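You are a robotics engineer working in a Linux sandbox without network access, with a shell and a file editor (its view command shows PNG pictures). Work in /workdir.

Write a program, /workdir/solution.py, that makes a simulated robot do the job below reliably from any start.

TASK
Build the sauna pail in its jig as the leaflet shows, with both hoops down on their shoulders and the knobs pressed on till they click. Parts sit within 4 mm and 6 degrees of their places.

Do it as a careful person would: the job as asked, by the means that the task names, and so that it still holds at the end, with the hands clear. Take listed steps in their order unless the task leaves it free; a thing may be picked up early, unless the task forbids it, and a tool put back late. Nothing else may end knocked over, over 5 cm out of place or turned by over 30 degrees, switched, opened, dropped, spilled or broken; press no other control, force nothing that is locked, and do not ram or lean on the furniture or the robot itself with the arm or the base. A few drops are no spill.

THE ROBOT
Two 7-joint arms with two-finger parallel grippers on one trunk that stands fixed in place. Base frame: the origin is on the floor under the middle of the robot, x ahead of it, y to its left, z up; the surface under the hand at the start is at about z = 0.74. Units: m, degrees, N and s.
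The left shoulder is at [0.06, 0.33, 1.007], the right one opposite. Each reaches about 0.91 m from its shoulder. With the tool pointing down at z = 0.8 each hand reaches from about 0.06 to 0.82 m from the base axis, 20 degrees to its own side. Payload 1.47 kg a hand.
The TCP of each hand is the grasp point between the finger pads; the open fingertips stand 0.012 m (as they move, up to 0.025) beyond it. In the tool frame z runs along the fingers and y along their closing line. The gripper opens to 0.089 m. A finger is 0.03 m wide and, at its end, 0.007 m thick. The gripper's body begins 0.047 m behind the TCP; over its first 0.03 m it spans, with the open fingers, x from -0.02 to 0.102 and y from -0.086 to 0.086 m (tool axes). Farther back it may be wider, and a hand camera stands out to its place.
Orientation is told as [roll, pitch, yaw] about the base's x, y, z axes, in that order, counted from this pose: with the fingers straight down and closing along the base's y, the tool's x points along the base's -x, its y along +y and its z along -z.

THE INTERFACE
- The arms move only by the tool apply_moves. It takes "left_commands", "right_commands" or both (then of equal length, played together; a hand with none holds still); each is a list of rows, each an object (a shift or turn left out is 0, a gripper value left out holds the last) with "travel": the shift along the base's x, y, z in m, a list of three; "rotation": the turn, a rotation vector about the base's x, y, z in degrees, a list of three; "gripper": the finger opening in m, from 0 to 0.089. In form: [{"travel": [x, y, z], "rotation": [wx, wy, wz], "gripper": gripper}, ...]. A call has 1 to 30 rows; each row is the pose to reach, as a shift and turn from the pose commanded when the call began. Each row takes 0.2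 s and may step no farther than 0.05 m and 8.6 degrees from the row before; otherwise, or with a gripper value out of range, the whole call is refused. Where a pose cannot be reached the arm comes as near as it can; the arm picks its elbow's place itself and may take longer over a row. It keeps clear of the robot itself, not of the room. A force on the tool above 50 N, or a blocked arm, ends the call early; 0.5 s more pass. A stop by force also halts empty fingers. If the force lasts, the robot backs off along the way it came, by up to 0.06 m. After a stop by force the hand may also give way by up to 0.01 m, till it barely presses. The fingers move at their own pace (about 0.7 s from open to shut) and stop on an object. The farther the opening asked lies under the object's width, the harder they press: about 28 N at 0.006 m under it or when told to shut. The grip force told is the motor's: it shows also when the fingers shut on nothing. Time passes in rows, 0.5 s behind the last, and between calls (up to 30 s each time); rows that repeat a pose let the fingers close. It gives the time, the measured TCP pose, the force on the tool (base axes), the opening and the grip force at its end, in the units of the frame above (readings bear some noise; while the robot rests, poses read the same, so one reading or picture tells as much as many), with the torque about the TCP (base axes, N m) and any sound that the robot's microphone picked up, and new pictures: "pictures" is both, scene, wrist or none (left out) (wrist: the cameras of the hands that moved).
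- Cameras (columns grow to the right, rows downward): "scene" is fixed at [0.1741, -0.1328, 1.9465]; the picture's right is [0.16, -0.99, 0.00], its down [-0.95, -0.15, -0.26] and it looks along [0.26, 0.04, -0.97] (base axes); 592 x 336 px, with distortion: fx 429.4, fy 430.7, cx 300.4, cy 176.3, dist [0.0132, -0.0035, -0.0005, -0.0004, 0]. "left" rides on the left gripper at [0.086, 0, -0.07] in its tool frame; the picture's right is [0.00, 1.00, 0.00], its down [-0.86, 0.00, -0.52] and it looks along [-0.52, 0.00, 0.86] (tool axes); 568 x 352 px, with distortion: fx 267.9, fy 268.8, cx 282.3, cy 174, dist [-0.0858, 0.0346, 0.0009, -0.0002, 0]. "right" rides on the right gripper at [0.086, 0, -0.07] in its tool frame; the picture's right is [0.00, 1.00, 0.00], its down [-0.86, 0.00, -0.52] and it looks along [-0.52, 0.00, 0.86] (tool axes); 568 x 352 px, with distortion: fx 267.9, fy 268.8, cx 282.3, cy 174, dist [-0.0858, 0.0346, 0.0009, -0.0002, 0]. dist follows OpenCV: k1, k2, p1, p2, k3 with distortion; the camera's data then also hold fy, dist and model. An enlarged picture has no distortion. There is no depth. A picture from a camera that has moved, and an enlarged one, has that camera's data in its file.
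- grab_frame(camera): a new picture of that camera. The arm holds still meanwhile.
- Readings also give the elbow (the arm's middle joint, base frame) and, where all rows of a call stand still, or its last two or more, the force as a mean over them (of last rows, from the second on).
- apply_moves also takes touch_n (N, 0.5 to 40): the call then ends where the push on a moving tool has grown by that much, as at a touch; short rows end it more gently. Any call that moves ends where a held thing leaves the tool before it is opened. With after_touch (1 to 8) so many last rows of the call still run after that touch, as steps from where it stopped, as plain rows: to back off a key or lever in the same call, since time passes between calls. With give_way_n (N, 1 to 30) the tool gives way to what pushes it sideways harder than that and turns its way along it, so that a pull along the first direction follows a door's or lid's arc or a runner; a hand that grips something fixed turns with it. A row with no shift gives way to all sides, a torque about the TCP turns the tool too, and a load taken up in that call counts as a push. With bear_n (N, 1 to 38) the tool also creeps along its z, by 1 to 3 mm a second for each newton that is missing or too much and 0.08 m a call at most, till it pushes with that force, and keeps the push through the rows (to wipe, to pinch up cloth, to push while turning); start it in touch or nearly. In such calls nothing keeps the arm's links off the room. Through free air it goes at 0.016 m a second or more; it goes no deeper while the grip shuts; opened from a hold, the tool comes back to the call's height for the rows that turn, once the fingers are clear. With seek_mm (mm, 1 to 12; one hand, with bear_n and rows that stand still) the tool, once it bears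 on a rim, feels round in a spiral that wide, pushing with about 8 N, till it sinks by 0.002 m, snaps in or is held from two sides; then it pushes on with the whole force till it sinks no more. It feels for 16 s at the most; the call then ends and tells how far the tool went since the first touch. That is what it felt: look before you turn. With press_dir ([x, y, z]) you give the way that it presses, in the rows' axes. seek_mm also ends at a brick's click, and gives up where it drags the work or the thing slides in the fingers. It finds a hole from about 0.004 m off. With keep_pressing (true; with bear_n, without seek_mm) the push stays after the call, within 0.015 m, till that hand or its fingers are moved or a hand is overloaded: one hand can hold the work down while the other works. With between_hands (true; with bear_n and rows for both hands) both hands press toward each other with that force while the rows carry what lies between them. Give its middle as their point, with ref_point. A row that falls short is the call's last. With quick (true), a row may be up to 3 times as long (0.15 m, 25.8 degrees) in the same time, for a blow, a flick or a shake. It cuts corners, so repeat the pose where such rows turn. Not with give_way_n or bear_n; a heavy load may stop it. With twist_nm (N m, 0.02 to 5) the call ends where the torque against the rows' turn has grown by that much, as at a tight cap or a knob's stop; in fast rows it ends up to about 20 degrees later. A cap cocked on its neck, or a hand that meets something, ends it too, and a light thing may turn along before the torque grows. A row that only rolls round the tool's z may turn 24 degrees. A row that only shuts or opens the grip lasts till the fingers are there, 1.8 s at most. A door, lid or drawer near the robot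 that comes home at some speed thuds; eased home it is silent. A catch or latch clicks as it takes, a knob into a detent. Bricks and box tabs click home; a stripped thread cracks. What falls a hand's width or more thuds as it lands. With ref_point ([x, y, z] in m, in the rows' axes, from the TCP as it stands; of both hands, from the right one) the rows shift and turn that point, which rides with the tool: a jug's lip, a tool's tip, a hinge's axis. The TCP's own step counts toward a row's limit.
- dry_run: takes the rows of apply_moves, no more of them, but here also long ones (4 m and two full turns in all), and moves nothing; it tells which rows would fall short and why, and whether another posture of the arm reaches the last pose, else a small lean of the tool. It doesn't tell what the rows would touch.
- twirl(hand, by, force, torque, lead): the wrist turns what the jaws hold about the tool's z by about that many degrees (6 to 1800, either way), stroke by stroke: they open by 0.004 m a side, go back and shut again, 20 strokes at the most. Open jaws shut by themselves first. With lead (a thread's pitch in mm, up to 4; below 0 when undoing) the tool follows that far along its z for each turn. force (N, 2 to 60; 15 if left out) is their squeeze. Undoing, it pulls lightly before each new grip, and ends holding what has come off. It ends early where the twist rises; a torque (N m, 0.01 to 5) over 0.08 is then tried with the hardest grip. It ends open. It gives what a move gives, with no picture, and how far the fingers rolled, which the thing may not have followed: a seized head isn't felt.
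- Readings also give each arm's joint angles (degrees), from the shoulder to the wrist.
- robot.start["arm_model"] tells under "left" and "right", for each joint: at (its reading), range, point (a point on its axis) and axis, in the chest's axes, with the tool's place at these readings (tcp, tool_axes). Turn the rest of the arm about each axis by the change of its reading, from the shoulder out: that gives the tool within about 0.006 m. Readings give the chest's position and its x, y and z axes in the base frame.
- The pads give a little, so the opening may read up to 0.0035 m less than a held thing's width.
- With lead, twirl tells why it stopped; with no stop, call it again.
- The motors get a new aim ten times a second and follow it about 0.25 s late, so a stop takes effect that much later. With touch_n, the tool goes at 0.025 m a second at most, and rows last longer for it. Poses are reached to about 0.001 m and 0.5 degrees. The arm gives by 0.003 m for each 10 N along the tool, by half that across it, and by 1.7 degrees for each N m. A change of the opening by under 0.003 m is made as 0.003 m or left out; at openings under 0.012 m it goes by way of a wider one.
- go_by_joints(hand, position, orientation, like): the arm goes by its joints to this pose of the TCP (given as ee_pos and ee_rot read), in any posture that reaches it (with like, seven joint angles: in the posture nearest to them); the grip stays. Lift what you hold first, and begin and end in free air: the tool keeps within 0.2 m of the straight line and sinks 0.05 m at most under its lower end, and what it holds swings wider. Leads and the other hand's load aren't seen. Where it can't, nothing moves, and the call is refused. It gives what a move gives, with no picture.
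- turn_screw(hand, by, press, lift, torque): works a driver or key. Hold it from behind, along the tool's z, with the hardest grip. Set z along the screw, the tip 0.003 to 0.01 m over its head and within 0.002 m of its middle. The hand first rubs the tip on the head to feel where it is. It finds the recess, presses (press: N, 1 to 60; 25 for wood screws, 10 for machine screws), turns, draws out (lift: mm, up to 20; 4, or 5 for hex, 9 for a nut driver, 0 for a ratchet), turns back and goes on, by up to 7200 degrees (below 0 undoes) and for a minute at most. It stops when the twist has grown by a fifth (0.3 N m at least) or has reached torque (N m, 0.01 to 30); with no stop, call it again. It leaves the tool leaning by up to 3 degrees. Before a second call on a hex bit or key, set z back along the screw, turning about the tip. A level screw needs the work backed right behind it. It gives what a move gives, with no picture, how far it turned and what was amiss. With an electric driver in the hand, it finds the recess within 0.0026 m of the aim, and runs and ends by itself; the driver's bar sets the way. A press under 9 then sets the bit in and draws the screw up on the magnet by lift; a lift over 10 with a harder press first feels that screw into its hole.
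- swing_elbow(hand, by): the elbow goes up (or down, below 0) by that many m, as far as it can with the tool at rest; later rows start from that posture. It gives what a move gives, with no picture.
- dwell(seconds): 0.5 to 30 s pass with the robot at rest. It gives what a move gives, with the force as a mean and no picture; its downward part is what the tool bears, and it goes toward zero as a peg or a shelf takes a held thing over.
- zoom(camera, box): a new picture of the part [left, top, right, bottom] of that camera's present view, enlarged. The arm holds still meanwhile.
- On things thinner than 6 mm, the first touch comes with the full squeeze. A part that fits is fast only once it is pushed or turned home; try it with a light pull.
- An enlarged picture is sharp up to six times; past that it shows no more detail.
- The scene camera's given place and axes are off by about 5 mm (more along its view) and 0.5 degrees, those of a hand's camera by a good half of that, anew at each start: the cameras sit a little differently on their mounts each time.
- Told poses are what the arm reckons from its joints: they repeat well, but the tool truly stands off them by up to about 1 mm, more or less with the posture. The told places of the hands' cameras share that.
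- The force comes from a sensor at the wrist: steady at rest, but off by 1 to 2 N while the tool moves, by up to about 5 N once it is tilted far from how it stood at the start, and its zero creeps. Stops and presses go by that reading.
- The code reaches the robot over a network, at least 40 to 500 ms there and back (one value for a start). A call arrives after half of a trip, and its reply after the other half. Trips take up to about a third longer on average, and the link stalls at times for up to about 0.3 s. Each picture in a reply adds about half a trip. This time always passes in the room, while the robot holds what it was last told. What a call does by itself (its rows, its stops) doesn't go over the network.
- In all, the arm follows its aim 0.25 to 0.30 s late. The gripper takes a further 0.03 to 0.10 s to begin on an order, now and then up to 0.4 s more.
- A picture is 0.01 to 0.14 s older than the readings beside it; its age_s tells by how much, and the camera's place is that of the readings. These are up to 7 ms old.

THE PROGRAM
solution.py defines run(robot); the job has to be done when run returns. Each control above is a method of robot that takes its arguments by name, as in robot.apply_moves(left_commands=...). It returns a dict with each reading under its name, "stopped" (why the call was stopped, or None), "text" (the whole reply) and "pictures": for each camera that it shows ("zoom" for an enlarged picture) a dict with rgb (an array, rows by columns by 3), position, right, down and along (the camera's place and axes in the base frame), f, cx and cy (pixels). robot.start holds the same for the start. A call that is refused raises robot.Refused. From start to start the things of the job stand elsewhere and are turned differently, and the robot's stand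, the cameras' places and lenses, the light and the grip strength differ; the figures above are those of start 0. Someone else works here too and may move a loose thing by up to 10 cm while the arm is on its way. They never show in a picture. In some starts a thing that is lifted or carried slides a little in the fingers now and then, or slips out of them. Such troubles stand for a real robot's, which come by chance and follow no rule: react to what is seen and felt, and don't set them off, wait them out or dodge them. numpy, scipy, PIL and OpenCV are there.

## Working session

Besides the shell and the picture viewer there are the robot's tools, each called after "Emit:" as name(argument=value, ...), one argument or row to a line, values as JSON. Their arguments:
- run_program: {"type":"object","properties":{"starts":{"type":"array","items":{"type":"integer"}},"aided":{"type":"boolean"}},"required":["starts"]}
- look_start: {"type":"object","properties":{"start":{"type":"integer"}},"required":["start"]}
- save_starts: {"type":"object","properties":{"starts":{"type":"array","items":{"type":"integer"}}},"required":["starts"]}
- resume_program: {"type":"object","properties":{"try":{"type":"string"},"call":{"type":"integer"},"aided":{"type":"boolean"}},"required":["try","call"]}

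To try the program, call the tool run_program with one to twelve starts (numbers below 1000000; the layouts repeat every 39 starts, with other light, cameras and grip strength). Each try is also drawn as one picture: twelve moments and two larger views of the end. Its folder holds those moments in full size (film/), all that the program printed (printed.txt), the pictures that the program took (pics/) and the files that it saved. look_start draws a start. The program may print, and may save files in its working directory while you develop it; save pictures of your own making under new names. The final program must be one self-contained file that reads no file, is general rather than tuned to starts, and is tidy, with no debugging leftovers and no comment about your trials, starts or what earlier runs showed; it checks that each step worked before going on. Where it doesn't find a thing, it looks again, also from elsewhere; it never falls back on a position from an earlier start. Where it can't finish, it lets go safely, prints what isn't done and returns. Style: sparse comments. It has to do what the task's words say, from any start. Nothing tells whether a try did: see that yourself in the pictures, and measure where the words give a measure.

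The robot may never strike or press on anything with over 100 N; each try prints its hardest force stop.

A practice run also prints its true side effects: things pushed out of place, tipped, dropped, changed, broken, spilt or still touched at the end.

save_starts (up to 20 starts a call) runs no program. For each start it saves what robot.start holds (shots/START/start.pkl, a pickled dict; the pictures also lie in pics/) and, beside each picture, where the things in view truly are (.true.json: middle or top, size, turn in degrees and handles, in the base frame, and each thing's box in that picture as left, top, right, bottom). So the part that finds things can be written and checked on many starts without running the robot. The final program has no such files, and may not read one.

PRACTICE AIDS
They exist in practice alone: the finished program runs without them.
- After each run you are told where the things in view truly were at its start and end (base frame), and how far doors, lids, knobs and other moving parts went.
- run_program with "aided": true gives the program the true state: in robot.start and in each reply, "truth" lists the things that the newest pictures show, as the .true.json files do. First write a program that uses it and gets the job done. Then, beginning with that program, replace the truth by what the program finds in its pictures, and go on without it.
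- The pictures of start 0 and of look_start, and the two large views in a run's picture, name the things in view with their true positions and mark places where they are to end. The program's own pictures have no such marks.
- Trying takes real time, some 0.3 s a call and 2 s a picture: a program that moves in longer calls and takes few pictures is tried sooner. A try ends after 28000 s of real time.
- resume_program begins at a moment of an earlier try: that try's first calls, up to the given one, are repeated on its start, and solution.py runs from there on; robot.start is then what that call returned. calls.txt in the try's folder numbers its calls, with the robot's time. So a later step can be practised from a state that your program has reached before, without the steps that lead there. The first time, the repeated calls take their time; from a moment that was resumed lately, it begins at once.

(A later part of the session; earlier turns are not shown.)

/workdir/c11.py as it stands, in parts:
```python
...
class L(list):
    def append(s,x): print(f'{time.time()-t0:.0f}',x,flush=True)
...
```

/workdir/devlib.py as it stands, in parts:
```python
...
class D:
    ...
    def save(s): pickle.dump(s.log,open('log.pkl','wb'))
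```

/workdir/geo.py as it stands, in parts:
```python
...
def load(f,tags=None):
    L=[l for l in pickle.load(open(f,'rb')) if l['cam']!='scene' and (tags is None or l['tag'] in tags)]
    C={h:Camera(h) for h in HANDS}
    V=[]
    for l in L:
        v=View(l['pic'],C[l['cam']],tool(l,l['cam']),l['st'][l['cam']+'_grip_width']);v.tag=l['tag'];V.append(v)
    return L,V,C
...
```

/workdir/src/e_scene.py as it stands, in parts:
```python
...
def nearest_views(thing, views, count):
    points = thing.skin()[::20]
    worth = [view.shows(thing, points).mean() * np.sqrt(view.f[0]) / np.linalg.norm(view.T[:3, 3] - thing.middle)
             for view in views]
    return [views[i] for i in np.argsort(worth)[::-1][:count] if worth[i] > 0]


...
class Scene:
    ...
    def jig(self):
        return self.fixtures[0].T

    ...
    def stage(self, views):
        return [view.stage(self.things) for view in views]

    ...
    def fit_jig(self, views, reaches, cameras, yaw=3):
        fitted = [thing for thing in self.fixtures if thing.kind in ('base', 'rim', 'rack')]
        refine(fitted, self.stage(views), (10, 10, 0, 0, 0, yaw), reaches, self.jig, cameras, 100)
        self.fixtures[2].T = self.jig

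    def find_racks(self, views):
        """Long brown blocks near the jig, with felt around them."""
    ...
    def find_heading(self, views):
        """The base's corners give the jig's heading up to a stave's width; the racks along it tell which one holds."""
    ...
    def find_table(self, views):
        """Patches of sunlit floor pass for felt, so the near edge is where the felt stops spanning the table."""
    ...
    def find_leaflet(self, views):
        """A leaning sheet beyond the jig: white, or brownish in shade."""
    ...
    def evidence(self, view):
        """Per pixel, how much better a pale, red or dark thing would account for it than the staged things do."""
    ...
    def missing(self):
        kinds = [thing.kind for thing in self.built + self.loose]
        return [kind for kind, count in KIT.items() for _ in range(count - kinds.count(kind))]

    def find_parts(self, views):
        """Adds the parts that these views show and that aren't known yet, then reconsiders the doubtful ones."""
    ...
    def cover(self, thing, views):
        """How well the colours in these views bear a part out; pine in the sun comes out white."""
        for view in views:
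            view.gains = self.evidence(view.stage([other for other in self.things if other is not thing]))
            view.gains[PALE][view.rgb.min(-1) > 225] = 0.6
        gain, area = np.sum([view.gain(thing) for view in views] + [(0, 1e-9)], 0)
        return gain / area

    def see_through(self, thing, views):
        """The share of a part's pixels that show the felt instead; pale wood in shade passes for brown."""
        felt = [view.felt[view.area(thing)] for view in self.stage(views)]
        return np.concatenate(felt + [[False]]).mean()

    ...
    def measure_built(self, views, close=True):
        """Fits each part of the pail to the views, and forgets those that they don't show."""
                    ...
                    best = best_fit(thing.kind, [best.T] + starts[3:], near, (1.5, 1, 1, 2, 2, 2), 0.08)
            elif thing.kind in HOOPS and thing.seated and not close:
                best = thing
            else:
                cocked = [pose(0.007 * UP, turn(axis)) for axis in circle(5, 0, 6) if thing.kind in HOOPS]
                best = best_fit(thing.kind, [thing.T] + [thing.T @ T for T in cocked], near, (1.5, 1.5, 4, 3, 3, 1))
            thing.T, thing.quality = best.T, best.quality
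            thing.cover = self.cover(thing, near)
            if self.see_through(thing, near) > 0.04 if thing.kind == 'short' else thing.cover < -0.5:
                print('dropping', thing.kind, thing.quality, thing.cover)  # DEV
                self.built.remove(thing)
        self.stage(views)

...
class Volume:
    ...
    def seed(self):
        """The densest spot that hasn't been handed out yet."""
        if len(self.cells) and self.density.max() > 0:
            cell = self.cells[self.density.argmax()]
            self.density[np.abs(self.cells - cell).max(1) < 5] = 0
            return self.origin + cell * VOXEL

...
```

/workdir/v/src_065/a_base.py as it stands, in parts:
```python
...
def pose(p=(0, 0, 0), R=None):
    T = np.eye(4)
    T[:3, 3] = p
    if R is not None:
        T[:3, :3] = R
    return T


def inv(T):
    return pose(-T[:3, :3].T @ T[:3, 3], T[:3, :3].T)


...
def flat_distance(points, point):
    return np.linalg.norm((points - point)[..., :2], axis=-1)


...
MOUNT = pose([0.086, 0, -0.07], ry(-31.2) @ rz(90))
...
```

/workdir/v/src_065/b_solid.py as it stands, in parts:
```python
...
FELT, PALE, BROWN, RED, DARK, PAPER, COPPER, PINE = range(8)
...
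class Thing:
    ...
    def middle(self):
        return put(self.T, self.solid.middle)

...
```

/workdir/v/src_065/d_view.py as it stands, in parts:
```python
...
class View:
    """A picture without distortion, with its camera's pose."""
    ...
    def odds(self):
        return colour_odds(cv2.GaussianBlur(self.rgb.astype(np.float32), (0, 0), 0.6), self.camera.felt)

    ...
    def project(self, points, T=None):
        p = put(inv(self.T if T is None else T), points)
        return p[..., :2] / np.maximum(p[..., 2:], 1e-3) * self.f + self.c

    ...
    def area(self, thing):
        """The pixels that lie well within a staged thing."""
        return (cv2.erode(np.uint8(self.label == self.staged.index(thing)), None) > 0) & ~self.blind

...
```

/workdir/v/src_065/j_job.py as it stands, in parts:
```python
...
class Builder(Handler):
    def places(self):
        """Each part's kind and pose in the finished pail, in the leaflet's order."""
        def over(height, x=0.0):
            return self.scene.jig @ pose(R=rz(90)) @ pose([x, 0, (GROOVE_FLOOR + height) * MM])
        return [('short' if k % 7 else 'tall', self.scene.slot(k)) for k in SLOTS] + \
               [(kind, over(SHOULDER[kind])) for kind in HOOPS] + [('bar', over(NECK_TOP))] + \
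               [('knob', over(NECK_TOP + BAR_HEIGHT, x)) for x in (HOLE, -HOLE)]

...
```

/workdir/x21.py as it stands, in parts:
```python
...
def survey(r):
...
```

Emit:
run_program(
  starts=[411,417,418,419,420,421,422],
)

```text
start 411: the program ran to its end; ended at 1412 s after 757 calls; force stops 0; side effects: none; picture: runs/065_start411/film.png
truly, at the start (base frame, m): tall brown stave middle [0.31, -0.157, 0.839], turned 103.0 degrees; short pale stave middle [0.284, -0.201, 0.802], turned -84.0 degrees; short pale stave middle [0.66, 0.018, 0.802], turned -12.0 degrees; short pale stave middle [0.607, -0.165, 0.802], turned 27.0 degrees; short pale stave middle [0.308, -0.419, 0.802], turned -178.0 degrees; short pale stave middle [0.676, -0.33, 0.802], turned 43.0 degrees; short pale stave middle [0.32, -0.315, 0.802], turned -110.0 degrees; tall brown stave middle [0.286, -0.007, 0.839], turned 39.0 degrees; short pale stave middle [0.666, 0.125, 0.802], turned -149.0 degrees; short pale stave middle [0.285, 0.26, 0.802], turned 141.0 degrees; short pale stave middle [0.391, -0.187, 0.802], turned 96.0 degrees; short pale stave middle [0.296, 0.187, 0.802], turned 83.0 degrees; short pale stave middle [0.262, 0.085, 0.802], turned -36.0 degrees; short pale stave middle [0.349, -0.035, 0.802], turned 164.0 degrees; wide copper hoop middle [0.608, 0.332, 0.748], turned -46.0 degrees; narrow copper hoop middle [0.439, -0.455, 0.748], turned -107.0 degrees
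truly, at the end (base frame, m): tall brown stave middle [0.481, -0.155, 0.849], turned -90.0 degrees; short pale stave middle [0.514, -0.148, 0.812], turned -64.0 degrees; short pale stave middle [0.405, -0.095, 0.812], turned -168.0 degrees; short pale stave middle [0.421, -0.032, 0.812], turned 141.0 degrees; short pale stave middle [0.54, -0.126, 0.812], turned -38.0 degrees; short pale stave middle [0.407, -0.062, 0.812], turned 167.0 degrees; short pale stave middle [0.554, -0.063, 0.812], turned 13.0 degrees; tall brown stave middle [0.48, -0.005, 0.849], turned 89.0 degrees; short pale stave middle [0.421, -0.127, 0.812], turned -142.0 degrees; short pale stave middle [0.447, -0.011, 0.812], turned 115.0 degrees; short pale stave middle [0.447, -0.148, 0.812], turned -115.0 degrees; short pale stave middle [0.539, -0.033, 0.812], turned 38.0 degrees; short pale stave middle [0.513, -0.012, 0.812], turned 64.0 degrees; short pale stave middle [0.554, -0.096, 0.812], turned -12.0 degrees; wide copper hoop middle [0.479, -0.08, 0.788], turned 145.0 degrees; narrow copper hoop middle [0.48, -0.08, 0.854], turned -152.0 degrees
The pail is built.

start 417: the program ran to its end; ended at 3306 s after 1559 calls; force stops 0; side effects: none; picture: runs/065_start417/film.png
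truly, at the start (base frame, m): tall brown stave middle [0.667, -0.32, 0.776], turned 131.0 degrees; short pale stave middle [0.411, -0.28, 0.802], turned 23.0 degrees; short pale stave middle [0.742, -0.34, 0.783], turned -170.0 degrees; short pale stave middle [0.702, -0.295, 0.802], turned -170.0 degrees; short pale stave middle [0.374, -0.218, 0.802], turned 20.0 degrees; short pale stave middle [0.424, -0.421, 0.802], turned -143.0 degrees; short pale stave middle [0.466, -0.069, 0.802], turned 169.0 degrees; tall brown stave middle [0.623, -0.075, 0.839], turned 129.0 degrees; short pale stave middle [0.528, -0.298, 0.802], turned -95.0 degrees; short pale stave middle [0.373, 0.195, 0.802], turned -100.0 degrees; short pale stave middle [0.376, 0.244, 0.802], turned -3.0 degrees; short pale stave middle [0.355, -0.114, 0.802], turned 91.0 degrees; short pale stave middle [0.372, 0.069, 0.802], turned 175.0 degrees; short pale stave middle [0.675, -0.138, 0.802], turned -43.0 degrees; wide copper hoop middle [0.576, 0.233, 0.748], turned 70.0 degrees; narrow copper hoop middle [0.475, -0.639, 0.748], turned -133.0 degrees
truly, at the end (base frame, m): tall brown stave middle [0.53, -0.256, 0.849], turned -90.0 degrees; short pale stave middle [0.603, -0.198, 0.812], turned -13.0 degrees; short pale stave middle [0.456, -0.197, 0.812], turned -167.0 degrees; short pale stave middle [0.497, -0.249, 0.812], turned -116.0 degrees; short pale stave middle [0.589, -0.132, 0.812], turned 41.0 degrees; short pale stave middle [0.497, -0.113, 0.812], turned 116.0 degrees; short pale stave middle [0.471, -0.228, 0.812], turned -141.0 degrees; tall brown stave middle [0.53, -0.105, 0.849], turned 91.0 degrees; short pale stave middle [0.457, -0.164, 0.812], turned 167.0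 degrees; short pale stave middle [0.604, -0.163, 0.812], turned 13.0 degrees; short pale stave middle [0.589, -0.228, 0.812], turned -39.0 degrees; short pale stave middle [0.562, -0.112, 0.812], turned 66.0 degrees; short pale stave middle [0.563, -0.249, 0.812], turned -64.0 degrees; short pale stave middle [0.471, -0.134, 0.812], turned 141.0 degrees; wide copper hoop middle [0.53, -0.18, 0.788], turned -59.0 degrees; narrow copper hoop middle [0.53, -0.18, 0.854], turned 83.0 degrees
Looking again: stopped in row 5 (right hand): the held thing left the tool; the commanded pose is now the measured one.
Looking again: something has turned up.
Looking again: stopped in row 5 (right hand): the held thing left the tool; the commanded pose is now the measured one.
Looking again: a part of the pail is not in its place.
Looking again: no knob is in sight.
Looking again: no knob is in sight.
Looking again: no knob is in sight.
Looking again: no knob is in sight.
Not in place: knob.

start 418: the program ran to its end; ended at 1654 s after 851 calls; force stops 0; side effects: none; picture: runs/065_start418/film.png
truly, at the start (base frame, m): tall brown stave middle [0.556, -0.264, 0.839], turned -46.0 degrees; short pale stave middle [0.405, -0.108, 0.802], turned 45.0 degrees; short pale stave middle [0.395, -0.494, 0.802], turned -101.0 degrees; short pale stave middle [0.386, 0.003, 0.802], turned -51.0 degrees; short pale stave middle [0.464, -0.162, 0.802], turned 118.0 degrees; short pale stave middle [0.332, 0.066, 0.802], turned 15.0 degrees; short pale stave middle [0.38, -0.439, 0.802], turned 101.0 degrees; tall brown stave middle [0.658, -0.056, 0.839], turned 24.0 degrees; short pale stave middle [0.711, -0.05, 0.802], turned 159.0 degrees; short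 pale stave middle [0.705, 0.133, 0.802], turned 101.0 degrees; short pale stave middle [0.391, 0.276, 0.802], turned -179.0 degrees; short pale stave middle [0.681, 0.076, 0.802], turned 152.0 degrees; short pale stave middle [0.371, 0.164, 0.814], turned -8.0 degrees; short pale stave middle [0.464, 0.404, 0.802], turned -163.0 degrees; wide copper hoop middle [0.644, 0.35, 0.748], turned 162.0 degrees; narrow copper hoop middle [0.664, -0.41, 0.748], turned 21.0 degrees
truly, at the end (base frame, m): tall brown stave middle [0.53, 0.046, 0.85], turned 90.0 degrees; short pale stave middle [0.498, 0.038, 0.812], turned 116.0 degrees; short pale stave middle [0.604, -0.047, 0.812], turned -12.0 degrees; short pale stave middle [0.59, -0.077, 0.812], turned -38.0 degrees; short pale stave middle [0.499, -0.098, 0.812], turned -116.0 degrees; short pale stave middle [0.563, 0.038, 0.813], turned 65.0 degrees; short pale stave middle [0.589, 0.017, 0.812], turned 38.0 degrees; tall brown stave middle [0.532, -0.105, 0.849], turned -90.0 degrees; short pale stave middle [0.456, -0.046, 0.812], turned -167.0 degrees; short pale stave middle [0.457, -0.012, 0.812], turned 167.0 degrees; short pale stave middle [0.604, -0.014, 0.812], turned 13.0 degrees; short pale stave middle [0.472, 0.018, 0.812], turned 142.0 degrees; short pale stave middle [0.564, -0.098, 0.812], turned -64.0 degrees; short pale stave middle [0.472, -0.078, 0.812], turned -142.0 degrees; wide copper hoop middle [0.53, -0.03, 0.788], turned 103.0 degrees; narrow copper hoop middle [0.531, -0.03, 0.854], turned 154.0 degrees
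Looking again: a wide hoop is gone.
The pail is built.

start 419: the program ran to its end; ended at 1393 s after 831 calls; force stops 0; side effects: none; picture: runs/065_start419/film.png
truly, at the start (base frame, m): tall brown stave middle [0.602, -0.262, 0.839], turned 134.0 degrees; short pale stave middle [0.672, 0.0, 0.802], turned 106.0 degrees; short pale stave middle [0.391, -0.43, 0.802], turned 67.0 degrees; short pale stave middle [0.347, -0.339, 0.802], turned 127.0 degrees; short pale stave middle [0.474, 0.075, 0.802], turned -178.0 degrees; short pale stave middle [0.362, -0.04, 0.802], turned -79.0 degrees; short pale stave middle [0.391, -0.237, 0.802], turned -142.0 degrees; tall brown stave middle [0.378, 0.069, 0.839], turned -132.0 degrees; short pale stave middle [0.606, 0.145, 0.814], turned 0.0 degrees; short pale stave middle [0.697, 0.136, 0.802], turned 136.0 degrees; short pale stave middle [0.601, 0.07, 0.802], turned 120.0 degrees; short pale stave middle [0.668, 0.076, 0.802], turned -162.0 degrees; short pale stave middle [0.367, 0.376, 0.802], turned -157.0 degrees; short pale stave middle [0.391, -0.115, 0.802], turned 46.0 degrees; wide copper hoop middle [0.658, 0.324, 0.748], turned -142.0 degrees; narrow copper hoop middle [0.58, -0.475, 0.748], turned -96.0 degrees
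truly, at the end (base frame, m): tall brown stave middle [0.531, -0.106, 0.849], turned -90.0 degrees; short pale stave middle [0.456, -0.047, 0.812], turned -167.0 degrees; short pale stave middle [0.603, -0.047, 0.812], turned -13.0 degrees; short pale stave middle [0.562, 0.038, 0.813], turned 64.0 degrees; short pale stave middle [0.456, -0.013, 0.812], turned 167.0 degrees; short pale stave middle [0.563, -0.098, 0.812], turned -64.0 degrees; short pale stave middle [0.589, -0.077, 0.812], turned -39.0 degrees; tall brown stave middle [0.529, 0.045, 0.849], turned 90.0 degrees; short pale stave middle [0.498, -0.099, 0.812], turned -116.0 degrees; short pale stave middle [0.496, 0.038, 0.812], turned 116.0 degrees; short pale stave middle [0.471, -0.077, 0.812], turned -141.0 degrees; short pale stave middle [0.47, 0.017, 0.812], turned 142.0 degrees; short pale stave middle [0.589, 0.017, 0.812], turned 39.0 degrees; short pale stave middle [0.604, -0.014, 0.812], turned 12.0 degrees; wide copper hoop middle [0.53, -0.03, 0.788], turned 78.0 degrees; narrow copper hoop middle [0.53, -0.03, 0.854], turned 165.0 degrees
Looking again: the fingers missed a part.
The pail is built.

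start 420: the program ran to its end; ended at 1515 s after 891 calls; force stops 0; side effects: none; picture: runs/065_start420/film.png
truly, at the start (base frame, m): tall brown stave middle [0.48, -0.246, 0.839], turned -39.0 degrees; short pale stave middle [0.559, 0.106, 0.802], turned -118.0 degrees; short pale stave middle [0.589, -0.23, 0.802], turned -56.0 degrees; short pale stave middle [0.247, -0.215, 0.802], turned -58.0 degrees; short pale stave middle [0.249, 0.046, 0.802], turned -77.0 degrees; short pale stave middle [0.265, -0.376, 0.802], turned 100.0 degrees; short pale stave middle [0.403, -0.214, 0.802], turned -133.0 degrees; tall brown stave middle [0.592, -0.039, 0.839], turned -149.0 degrees; short pale stave middle [0.323, -0.04, 0.802], turned 161.0 degrees; short pale stave middle [0.603, 0.187, 0.802], turned -153.0 degrees; short pale stave middle [0.295, -0.101, 0.749], turned 8.0 degrees; short pale stave middle [0.355, 0.246, 0.802], turned 119.0 degrees; short pale stave middle [0.323, 0.109, 0.802], turned -105.0 degrees; wide copper hoop middle [0.536, 0.373, 0.748], turned 24.0 degrees; narrow copper hoop middle [0.401, -0.448, 0.748], turned 86.0 degrees; pail handle bar middle [0.325, 0.403, 0.747], turned 82.0 degrees
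truly, at the end (base frame, m): tall brown stave middle [0.43, -0.055, 0.85], turned -90.0 degrees; short pale stave middle [0.371, 0.067, 0.812], turned 142.0 degrees; short pale stave middle [0.398, 0.088, 0.812], turned 115.0 degrees; short pale stave middle [0.463, -0.048, 0.812], turned -64.0 degrees; short pale stave middle [0.489, 0.068, 0.812], turned 39.0 degrees; short pale stave middle [0.462, 0.088, 0.812], turned 64.0 degrees; short pale stave middle [0.355, 0.035, 0.812], turned 168.0 degrees; tall brown stave middle [0.43, 0.095, 0.849], turned 90.0 degrees; short pale stave middle [0.489, -0.027, 0.812], turned -38.0 degrees; short pale stave middle [0.398, -0.049, 0.812], turned -115.0 degrees; short pale stave middle [0.503, 0.003, 0.812], turned -12.0 degrees; short pale stave middle [0.371, -0.028, 0.812], turned -141.0 degrees; short pale stave middle [0.503, 0.038, 0.812], turned 13.0 degrees; short pale stave middle [0.356, 0.001, 0.813], turned -166.0 degrees; wide copper hoop middle [0.43, 0.02, 0.789], turned -35.0 degrees; narrow copper hoop middle [0.43, 0.02, 0.854], turned -126.0 degrees
Looking again: a handle bar is gone.
The pail is built.

start 421: the program ran to its end; ended at 1288 s after 758 calls; force stops 0; side effects: none; picture: runs/065_start421/film.png
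truly, at the start (base frame, m): tall brown stave middle [0.676, -0.14, 0.839], turned 126.0 degrees; short pale stave middle [0.423, -0.37, 0.802], turned -86.0 degrees; short pale stave middle [0.49, -0.449, 0.802], turned 44.0 degrees; short pale stave middle [0.463, -0.506, 0.802], turned 145.0 degrees; short pale stave middle [0.337, -0.047, 0.802], turned 97.0 degrees; short pale stave middle [0.695, -0.212, 0.802], turned 65.0 degrees; short pale stave middle [0.352, -0.515, 0.802], turned -23.0 degrees; tall brown stave middle [0.658, -0.081, 0.839], turned 83.0 degrees; short pale stave middle [0.359, 0.168, 0.802], turned 88.0 degrees; short pale stave middle [0.358, 0.224, 0.802], turned 50.0 degrees; short pale stave middle [0.645, 0.12, 0.802], turned -29.0 degrees; short pale stave middle [0.401, -0.057, 0.802], turned -121.0 degrees; short pale stave middle [0.382, -0.14, 0.802], turned -96.0 degrees; short pale stave middle [0.531, 0.11, 0.802], turned 28.0 degrees; wide copper hoop middle [0.658, 0.312, 0.748], turned 32.0 degrees; narrow copper hoop middle [0.628, -0.55, 0.748], turned -170.0 degrees
truly, at the end (base frame, m): tall brown stave middle [0.531, -0.054, 0.849], turned 89.0 degrees; short pale stave middle [0.473, -0.082, 0.812], turned 141.0 degrees; short pale stave middle [0.499, -0.062, 0.812], turned 115.0 degrees; short pale stave middle [0.472, -0.178, 0.812], turned -141.0 degrees; short pale stave middle [0.564, -0.062, 0.812], turned 64.0 degrees; short pale stave middle [0.457, -0.148, 0.812], turned -166.0 degrees; short pale stave middle [0.564, -0.198, 0.812], turned -64.0 degrees; tall brown stave middle [0.531, -0.205, 0.849], turned -89.0 degrees; short pale stave middle [0.59, -0.176, 0.812], turned -38.0 degrees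; short pale stave middle [0.59, -0.083, 0.812], turned 39.0 degrees; short pale stave middle [0.498, -0.199, 0.812], turned -114.0 degrees; short pale stave middle [0.604, -0.146, 0.812], turned -13.0 degrees; short pale stave middle [0.604, -0.113, 0.812], turned 13.0 degrees; short pale stave middle [0.457, -0.112, 0.812], turned 166.0 degrees; wide copper hoop middle [0.53, -0.13, 0.788], turned -90.0 degrees; narrow copper hoop middle [0.531, -0.13, 0.854], turned -179.0 degrees
The pail is built.

start 422: the program ran to its end; ended at 1451 s after 839 calls; force stops 0; side effects: none; picture: runs/065_start422/film.png
truly, at the start (base frame, m): tall brown stave middle [0.286, -0.348, 0.839], turned -89.0 degrees; short pale stave middle [0.607, -0.162, 0.802], turned 172.0 degrees; short pale stave middle [0.264, -0.432, 0.802], turned 53.0 degrees; short pale stave middle [0.563, -0.101, 0.802], turned -94.0 degrees; short pale stave middle [0.379, -0.235, 0.802], turned -168.0 degrees; short pale stave middle [0.465, -0.408, 0.761], turned 111.0 degrees; short pale stave middle [0.233, -0.14, 0.802], turned 154.0 degrees; tall brown stave middle [0.266, 0.19, 0.839], turned -167.0 degrees; short pale stave middle [0.594, -0.228, 0.802], turned 114.0 degrees; short pale stave middle [0.491, -0.045, 0.778], turned 30.0 degrees; short pale stave middle [0.264, -0.088, 0.802], turned 100.0 degrees; short pale stave middle [0.592, 0.045, 0.802], turned -1.0 degrees; short pale stave middle [0.227, 0.177, 0.802], turned 178.0 degrees; short pale stave middle [0.279, -0.235, 0.802], turned -150.0 degrees; wide copper hoop middle [0.491, 0.302, 0.748], turned 32.0 degrees; narrow copper hoop middle [0.494, -0.505, 0.748], turned -20.0 degrees
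truly, at the end (base frame, m): tall brown stave middle [0.43, -0.206, 0.849], turned -90.0 degrees; short pale stave middle [0.504, -0.146, 0.812], turned -13.0 degrees; short pale stave middle [0.489, -0.177, 0.812], turned -38.0 degrees; short pale stave middle [0.504, -0.113, 0.812], turned 13.0 degrees; short pale stave middle [0.357, -0.113, 0.812], turned 167.0 degrees; short pale stave middle [0.357, -0.148, 0.812], turned -166.0 degrees; short pale stave middle [0.464, -0.062, 0.812], turned 64.0 degrees; tall brown stave middle [0.431, -0.054, 0.849], turned 89.0 degrees; short pale stave middle [0.398, -0.199, 0.812], turned -116.0 degrees; short pale stave middle [0.372, -0.178, 0.812], turned -142.0 degrees; short pale stave middle [0.489, -0.083, 0.812], turned 38.0 degrees; short pale stave middle [0.372, -0.082, 0.812], turned 141.0 degrees; short pale stave middle [0.463, -0.198, 0.812], turned -64.0 degrees; short pale stave middle [0.399, -0.061, 0.812], turned 115.0 degrees; wide copper hoop middle [0.429, -0.13, 0.789], turned 98.0 degrees; narrow copper hoop middle [0.43, -0.13, 0.854], turned 84.0 degrees
The pail is built.
```

```bash
cd /workdir; cat > x25.py <<'EOF'
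from x21 import *
import io,contextlib
def setup(r):
    S,W,Z,C=survey(r);cams=list(C.values())
    S.fit_jig(Z,(6,4,3),cams,0);S.find_table(W);S.find_racks(W);S.find_heading(Z);S.fit_jig(Z+W,(3,2,1.5),cams);S.fit_jig(Z+W,(1.5,1),cams);S.find_leaflet(W)
    fs=sorted(glob.glob(f'runs/{r}/pics/*.json'),key=lambda f:int(re.match(r'\d+',os.path.basename(f)).group()))[3:]
    calls=[l.split()[-1] for l in open(f'runs/{r}/calls.txt') if l[0].isdigit()]+['']*4
    idx=[j for j,c in enumerate(calls) if c in('grab_frame','zoom')]
    sv=[n for n,j in enumerate(idx) if calls[j]=='grab_frame' and calls[j-2]=='go_by_joints' and (calls[j+3]!='grab_frame' or calls[j+1]=='go_by_joints')]
    groups=[g for g in np.split(sv,np.flatnonzero(np.diff(sv)>1)+1) if len(g)>=12]
    def view(n):
        f=fs[n];p=json.load(open(f));p['rgb']=np.array(Image.open(f[:-4]+'png').convert('RGB'));h=f.split('_')[-1][:-5]
        told=pose(p['position'],Rotation.from_matrix(np.array([p['right'],p['down'],p['along']]).T).as_matrix())
        return View(p,C[h],told@inv(MOUNT),0.089)
    return S,W,groups,view,idx,fs
if __name__=='__main__':
    S,W,groups,view,idx,fs=setup('065_start417')
    print([(idx[g[0]],len(g)) for g in groups])
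    V=[view(n) for n in groups[-1][-32:]]
    out=Image.new('RGB',(1440,720+352))
    for i,v in enumerate(V):
        u=v.project(np.array([0.462,-0.296,0.749])).astype(int)
        out.paste(Image.fromarray(np.clip(v.rgb*1.5,0,255).astype(np.uint8)).crop((u[0]-45,u[1]-45,u[0]+45,u[1]+45)).resize((180,180),Image.BICUBIC),(i%8*180,i//8*180))
    out.paste(Image.fromarray(V[4].rgb),(0,720));out.paste(Image.fromarray(V[12].rgb),(600,720))
    out.save('/tmp/s.png')
EOF
python x25.py
```

```text
[(102, 16), (223, 17), (1007, 16), (1160, 128)]
```

View /tmp/s.png

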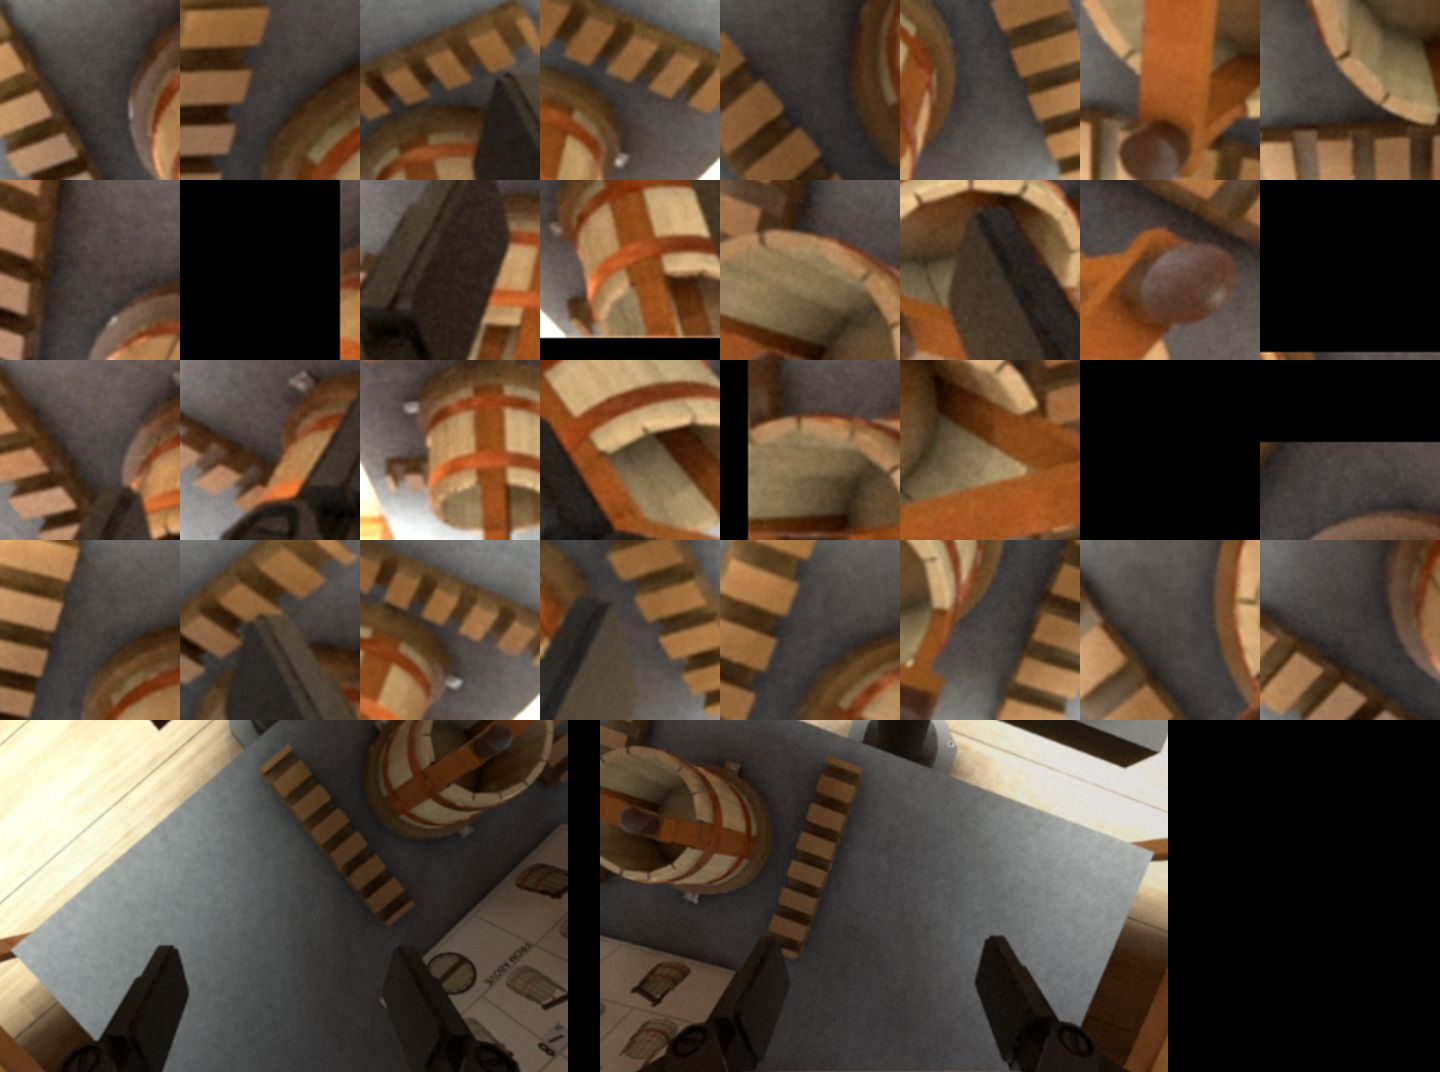

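```bash
cd /workdir && cat > x26.py <<'EOF'
from x25 import *
r='065_start417'
S,W,groups,view,idx,fs=setup(r)
n0=groups[-1][0];print([os.path.basename(f) for f in fs[n0-5:n0+1]])
C={v.camera.name:v.camera for v in W}
class B(Builder):
    def __init__(s): s.scene=S
S.built=[Thing(k,T) for k,T in B().places()]
for t in S.built: t.seated=True
V=[]
h=[f for f in fs[:n0] if 'zoom' not in f][-1].split('_')[-1][:-5]
for f in fs[n0-3:n0]:
    p=json.load(open(f));p['rgb']=np.array(Image.open(f[:-4]+'png').convert('RGB'))
    told=pose(p['position'],Rotation.from_matrix(np.array([p['right'],p['down'],p['along']]).T).as_matrix())
    V.append(View(p,C[h],told@inv(MOUNT),0.089))
all_=list(S.built);S.measure_built(V);print([(t.kind,round(t.quality,2),round(t.cover,2)) for t in all_])
out=Image.new('RGB',(1440,700))
for i,v in enumerate(V):
    a=Image.fromarray(v.rgb);a.thumbnail((480,350));out.paste(a.rotate(180),(480*i,0))
    a=Image.fromarray(np.dstack([v.odds[RED],v.odds[DARK],v.odds[FELT]]));a.thumbnail((480,350));out.paste(a.rotate(180),(480*i,350))
out.save('/tmp/s.png')
for k in range(0,128,16):
    S.built=[Thing(k,T) for k,T in B().places()]
    for t in S.built: t.seated=True
    all_=list(S.built);S.measure_built([view(n) for n in groups[-1][k:k+16]],close=False);print([(t.kind,round(t.quality,2),round(t.cover,2)) for t in all_[-3:]])
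EOF
python x26.py
```

```text
['1204_right.json', '1207_right.json', '1225_zoom.json', '1228_zoom.json', '1231_zoom.json', '1234_right.json']
dropping knob 0.1817388541923198 -0.5113789852025059
[('tall', 0.4, 2.45), ('tall', 0.37, 2.49), ('short', 0.28, -0.27), ('short', 0.28, 0.25), ('short', 0.22, -1.27), ('short', 0.21, -1.34), ('short', 0.3, -2.1), ('short', 0.32, -2.77), ('short', 0.27, 1.35), ('short', 0.26, 1.71), ('short', 0.2, -1.37), ('short', 0.19, -2.45), ('short', 0.17, 0.27), ('short', 0.2, -0.15), ('wide', 0.44, 2.84), ('narrow', 0.52, 2.9), ('bar', 0.44, 2.7), ('knob', 0.15, -0.32), ('knob', 0.18, -0.51)]
[('bar', 0.39, 2.4), ('knob', 0.16, -0.22), ('knob', 0.15, -0.18)]
[('bar', 0.38, 2.35), ('knob', 0.15, -0.35), ('knob', 0.17, -0.36)]
[('bar', 0.38, 2.35), ('knob', 0.18, -0.41), ('knob', 0.17, -0.35)]
[('bar', 0.39, 2.82), ('knob', 0.16, -0.18), ('knob', 0.15, -0.14)]
[('bar', 0.38, 2.82), ('knob', 0.16, -0.16), ('knob', 0.15, -0.27)]
dropping knob 0.18198783505337765 -0.5051702562851096
[('bar', 0.36, 2.27), ('knob', 0.18, -0.51), ('knob', 0.16, -0.47)]
[('bar', 0.36, 2.4), ('knob', 0.16, -0.28), ('knob', 0.16, -0.2)]
[('bar', 0.38, 2.34), ('knob', 0.15, -0.29), ('knob', 0.17, -0.29)]
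```

View /tmp/s.png

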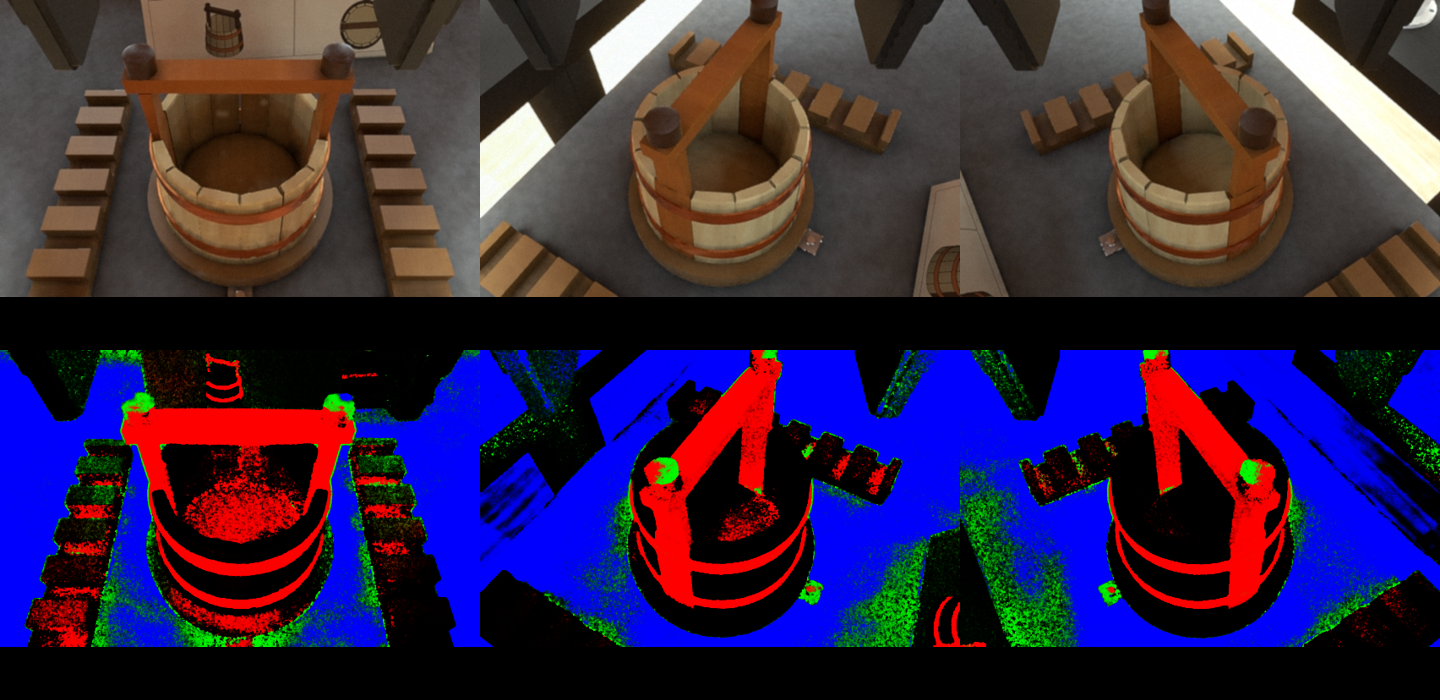

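```bash
cd /workdir && cat > x27.py <<'EOF'
from x25 import *
def dark(S,t,V):
    near=nearest_views(t,S.stage(V),6)
    return np.concatenate([v.odds[DARK][v.area(t)] for v in S.stage(near)]+[[0]]).mean()/255
for r in sys.argv[1:]:
  with contextlib.redirect_stdout(io.StringIO()):
    S,W,groups,view,idx,fs=setup(r)
    C={v.camera.name:v.camera for v in W}
    class B(Builder):
        def __init__(s): s.scene=S
    z=[i for i in range(40,len(fs)-2) if all('zoom' in f for f in fs[i:i+3]) and idx[i+2]-idx[i]<=8]
    sets=[]
    for i in z[-2:]:
        h=[f for f in fs[:i] if 'zoom' not in f][-1].split('_')[-1][:-5];V=[]
        for f in fs[i:i+3]:
            p=json.load(open(f));p['rgb']=np.array(Image.open(f[:-4]+'png').convert('RGB'))
            told=pose(p['position'],Rotation.from_matrix(np.array([p['right'],p['down'],p['along']]).T).as_matrix())
            V.append(View(p,C[h],told@inv(MOUNT),0.089))
        sets.append((f'ex{idx[i]}',V,True))
    sets+=[(f'sv{idx[g[0]]}',[view(n) for n in g[-16:]],False) for g in groups[-3:] if idx[g[0]]>idx[-1]-420]
    res=[]
    for name,V,close in sets:
        all_=S.built=[Thing(k,T) for k,T in B().places()]
        for t in S.built: t.seated=True
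        d=[dark(S,t,V) for t in all_[-2:]]
        c=[S.cover(t,nearest_views(t,S.stage(V),6)) for t in all_[-3:]]
        res.append(f'{name} bar {c[0]:.1f} cover {c[1]:.2f} {c[2]:.2f} dark {d[0]:.2f} {d[1]:.2f}')
  print(r,idx[-1],*res,sep='\n   ',flush=True)
EOF
export OMP_NUM_THREADS=1 OPENBLAS_NUM_THREADS=1
(python x27.py 065_start417 064_start417 064_start411 059_start393 064_start413 > /tmp/o1.txt 2>&1 & python x27.py 062_start403 059_start396 059_start395 062_start400 063_start408 064_start415 > /tmp/o2.txt 2>&1; wait); cat /tmp/o1.txt /tmp/o2.txt
```

```text
065_start417
   1550
   ex894 bar -4.2 cover -2.13 -3.02 dark 0.08 0.05
   ex1151 bar 2.6 cover -0.37 -0.59 dark 0.32 0.35
   sv1160 bar 2.3 cover -0.30 -0.25 dark 0.36 0.38
064_start417
   1575
   ex1369 bar -4.0 cover -1.92 -2.81 dark 0.09 0.06
   ex1569 bar 2.6 cover -0.39 -0.65 dark 0.31 0.33
   sv1283 bar -2.9 cover -1.56 -2.07 dark 0.09 0.12
   sv1378 bar -2.5 cover -2.06 -2.42 dark 0.07 0.05
064_start411
   1677
   ex1375 bar -4.8 cover -2.64 -3.35 dark 0.08 0.06
   ex1671 bar 2.8 cover 0.68 0.77 dark 0.58 0.62
   sv1393 bar -4.6 cover -2.46 -2.97 dark 0.15 0.06
   sv1479 bar 2.8 cover -2.44 -2.61 dark 0.06 0.06
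   sv1573 bar 2.4 cover 0.23 -2.41 dark 0.56 0.04
059_start393
   1340
   ex668 bar -5.1 cover -2.80 -3.26 dark 0.03 0.03
   ex705 bar -5.1 cover -2.82 -3.35 dark 0.03 0.03
   sv965 bar 2.3 cover 0.05 -2.90 dark 0.58 0.02
   sv1097 bar 2.4 cover 0.23 -2.58 dark 0.59 0.07
   sv1229 bar 2.8 cover 0.31 -2.64 dark 0.61 0.03
064_start413
   904
   ex758 bar -3.9 cover -2.13 -2.44 dark 0.08 0.09
   ex898 bar 2.9 cover -0.24 -0.26 dark 0.34 0.39
062_start403
   1109
   ex908 bar -3.3 cover -1.25 -1.87 dark 0.13 0.16
   ex1103 bar 2.8 cover -0.27 -0.14 dark 0.44 0.40
   sv964 bar 2.7 cover -2.04 -1.96 dark 0.15 0.13
059_start396
   814
   ex672 bar -4.7 cover -1.94 -3.00 dark 0.15 0.07
   ex808 bar 2.8 cover 0.15 0.16 dark 0.46 0.48
059_start395
   995
   ex774 bar -5.0 cover -3.17 -3.21 dark 0.05 0.04
   ex989 bar 2.8 cover 0.43 0.46 dark 0.53 0.51
   sv847 bar 2.5 cover -2.64 -2.46 dark 0.06 0.05
062_start400
   1220
   ex1003 bar -5.2 cover -2.93 -3.38 dark 0.05 0.03
   ex1214 bar 2.8 cover 0.38 0.37 dark 0.55 0.55
   sv859 bar -4.7 cover -2.69 -2.82 dark 0.02 0.02
   sv1028 bar -5.4 cover -3.25 -2.56 dark 0.07 0.04
063_start408
   1097
   ex900 bar -4.9 cover -3.15 -3.24 dark 0.04 0.04
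   ex1091 bar 2.7 cover 0.46 0.41 dark 0.50 0.52
   sv811 bar -5.3 cover -3.29 -2.93 dark 0.05 0.04
   sv947 bar 2.8 cover -2.93 -2.82 dark 0.03 0.05
064_start415
   1202
   ex918 bar -5.1 cover -3.34 -3.35 dark 0.04 0.03
   ex1196 bar 2.8 cover 0.32 0.11 dark 0.49 0.48
   sv943 bar -5.3 cover -2.93 -2.69 dark 0.04 0.05
   sv1009 bar -4.5 cover -2.60 -2.86 dark 0.02 0.02
```

```bash
cd /workdir && cat > /tmp/e.py <<'EOF'
p='src/e_scene.py';s=open(p).read()
s=s.replace('''            if self.see_through(thing, near) > 0.04 if thing.kind == 'short' else thing.cover < -0.5:
''','''            least = -1.2 if thing.kind == 'knob' else -0.5      # a knob takes on the bar's colour
            if self.see_through(thing, near) > 0.04 if thing.kind == 'short' else thing.cover < least:
''')
open(p,'w').write(s)
EOF
python /tmp/e.py; cat > x28.py <<'EOF'
from x25 import *
r=sys.argv[1]
S,W,groups,view,idx,fs=setup(r)
print([(idx[g[0]],len(g)) for g in groups])
V=W+[view(n) for n in groups[0][:16]]
op=S.part_at
def part_at(seed,kinds,volume,views):
    t=op(seed,kinds,volume,views)
    if 'short' in kinds and (not t or flat_distance(seed,S.jig[:3,3])<0.15): print(seed.round(3),t and (t.middle.round(3),round(t.quality,2),round(t.cover,2)))
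    return t
S.part_at=part_at
S.find_parts(W);print(S.missing());S.find_parts(V);print(S.missing())
p=np.array([0.572,-0.164,0.779]);t=Thing('knob',pose(p))
near=nearest_views(t,S.stage(V),6)
out=Image.new('RGB',(1440,720))
for i,v in enumerate(near):
    u=v.project(p).astype(int);g=S.evidence(v)[PALE]
    for j,a in enumerate((v.rgb,np.dstack([v.odds[PALE],v.odds[BROWN],v.odds[FELT]]),np.uint8(np.clip(128+40*g,0,255)))):
        out.paste(Image.fromarray(a).convert('RGB').crop((u[0]-80,u[1]-80,u[0]+80,u[1]+80)).resize((240,240)),(240*i,240*j))
out.save('/tmp/s.png')
EOF
python x28.py 062_start403
```

```text
[(87, 16), (241, 16), (542, 16), (964, 16)]
[0.503 0.023 0.766] (array([0.496, 0.018, 0.803]), 0.42, 2.02)
[ 0.687 -0.013  0.762] (array([0.689, 0.001, 0.802]), 0.35, 1.49)
[ 0.371 -0.357  0.946] None
[0.387 0.131 0.946] None
[ 0.387 -0.289  0.934] None
[ 0.583 -0.209  0.758] None
[ 0.495 -0.001  0.774] None
[ 0.391 -0.405  0.754] None
[ 0.379 -0.033  0.874] None
[ 0.367 -0.109  0.91 ] None
[ 0.423 -0.161  0.782] None
[ 0.451 -0.349  0.81 ] None
[ 0.551 -0.205  0.742] None
[ 0.579 -0.189  0.742] None
[0.931 0.031 0.742] None
[ 0.575 -0.197  0.778] None
[ 0.859 -0.233  0.794] None
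[0.707 0.007 0.742] None
[ 0.567 -0.221  0.778] None
[0.919 0.055 0.766] None
[ 0.847 -0.221  0.774] None
[ 0.675 -0.001  0.742] None
['short']
[ 0.583 -0.209  0.754] None
[0.927 0.027 0.742] None
[ 0.571 -0.221  0.774] None
[ 0.591 -0.205  0.774] None
[ 0.843 -0.225  0.774] None
[0.907 0.043 0.754] None
[0.707 0.007 0.742] None
[ 0.551 -0.205  0.742] None
[ 0.859 -0.229  0.798] None
[ 0.343 -0.433  0.798] None
['short']
```

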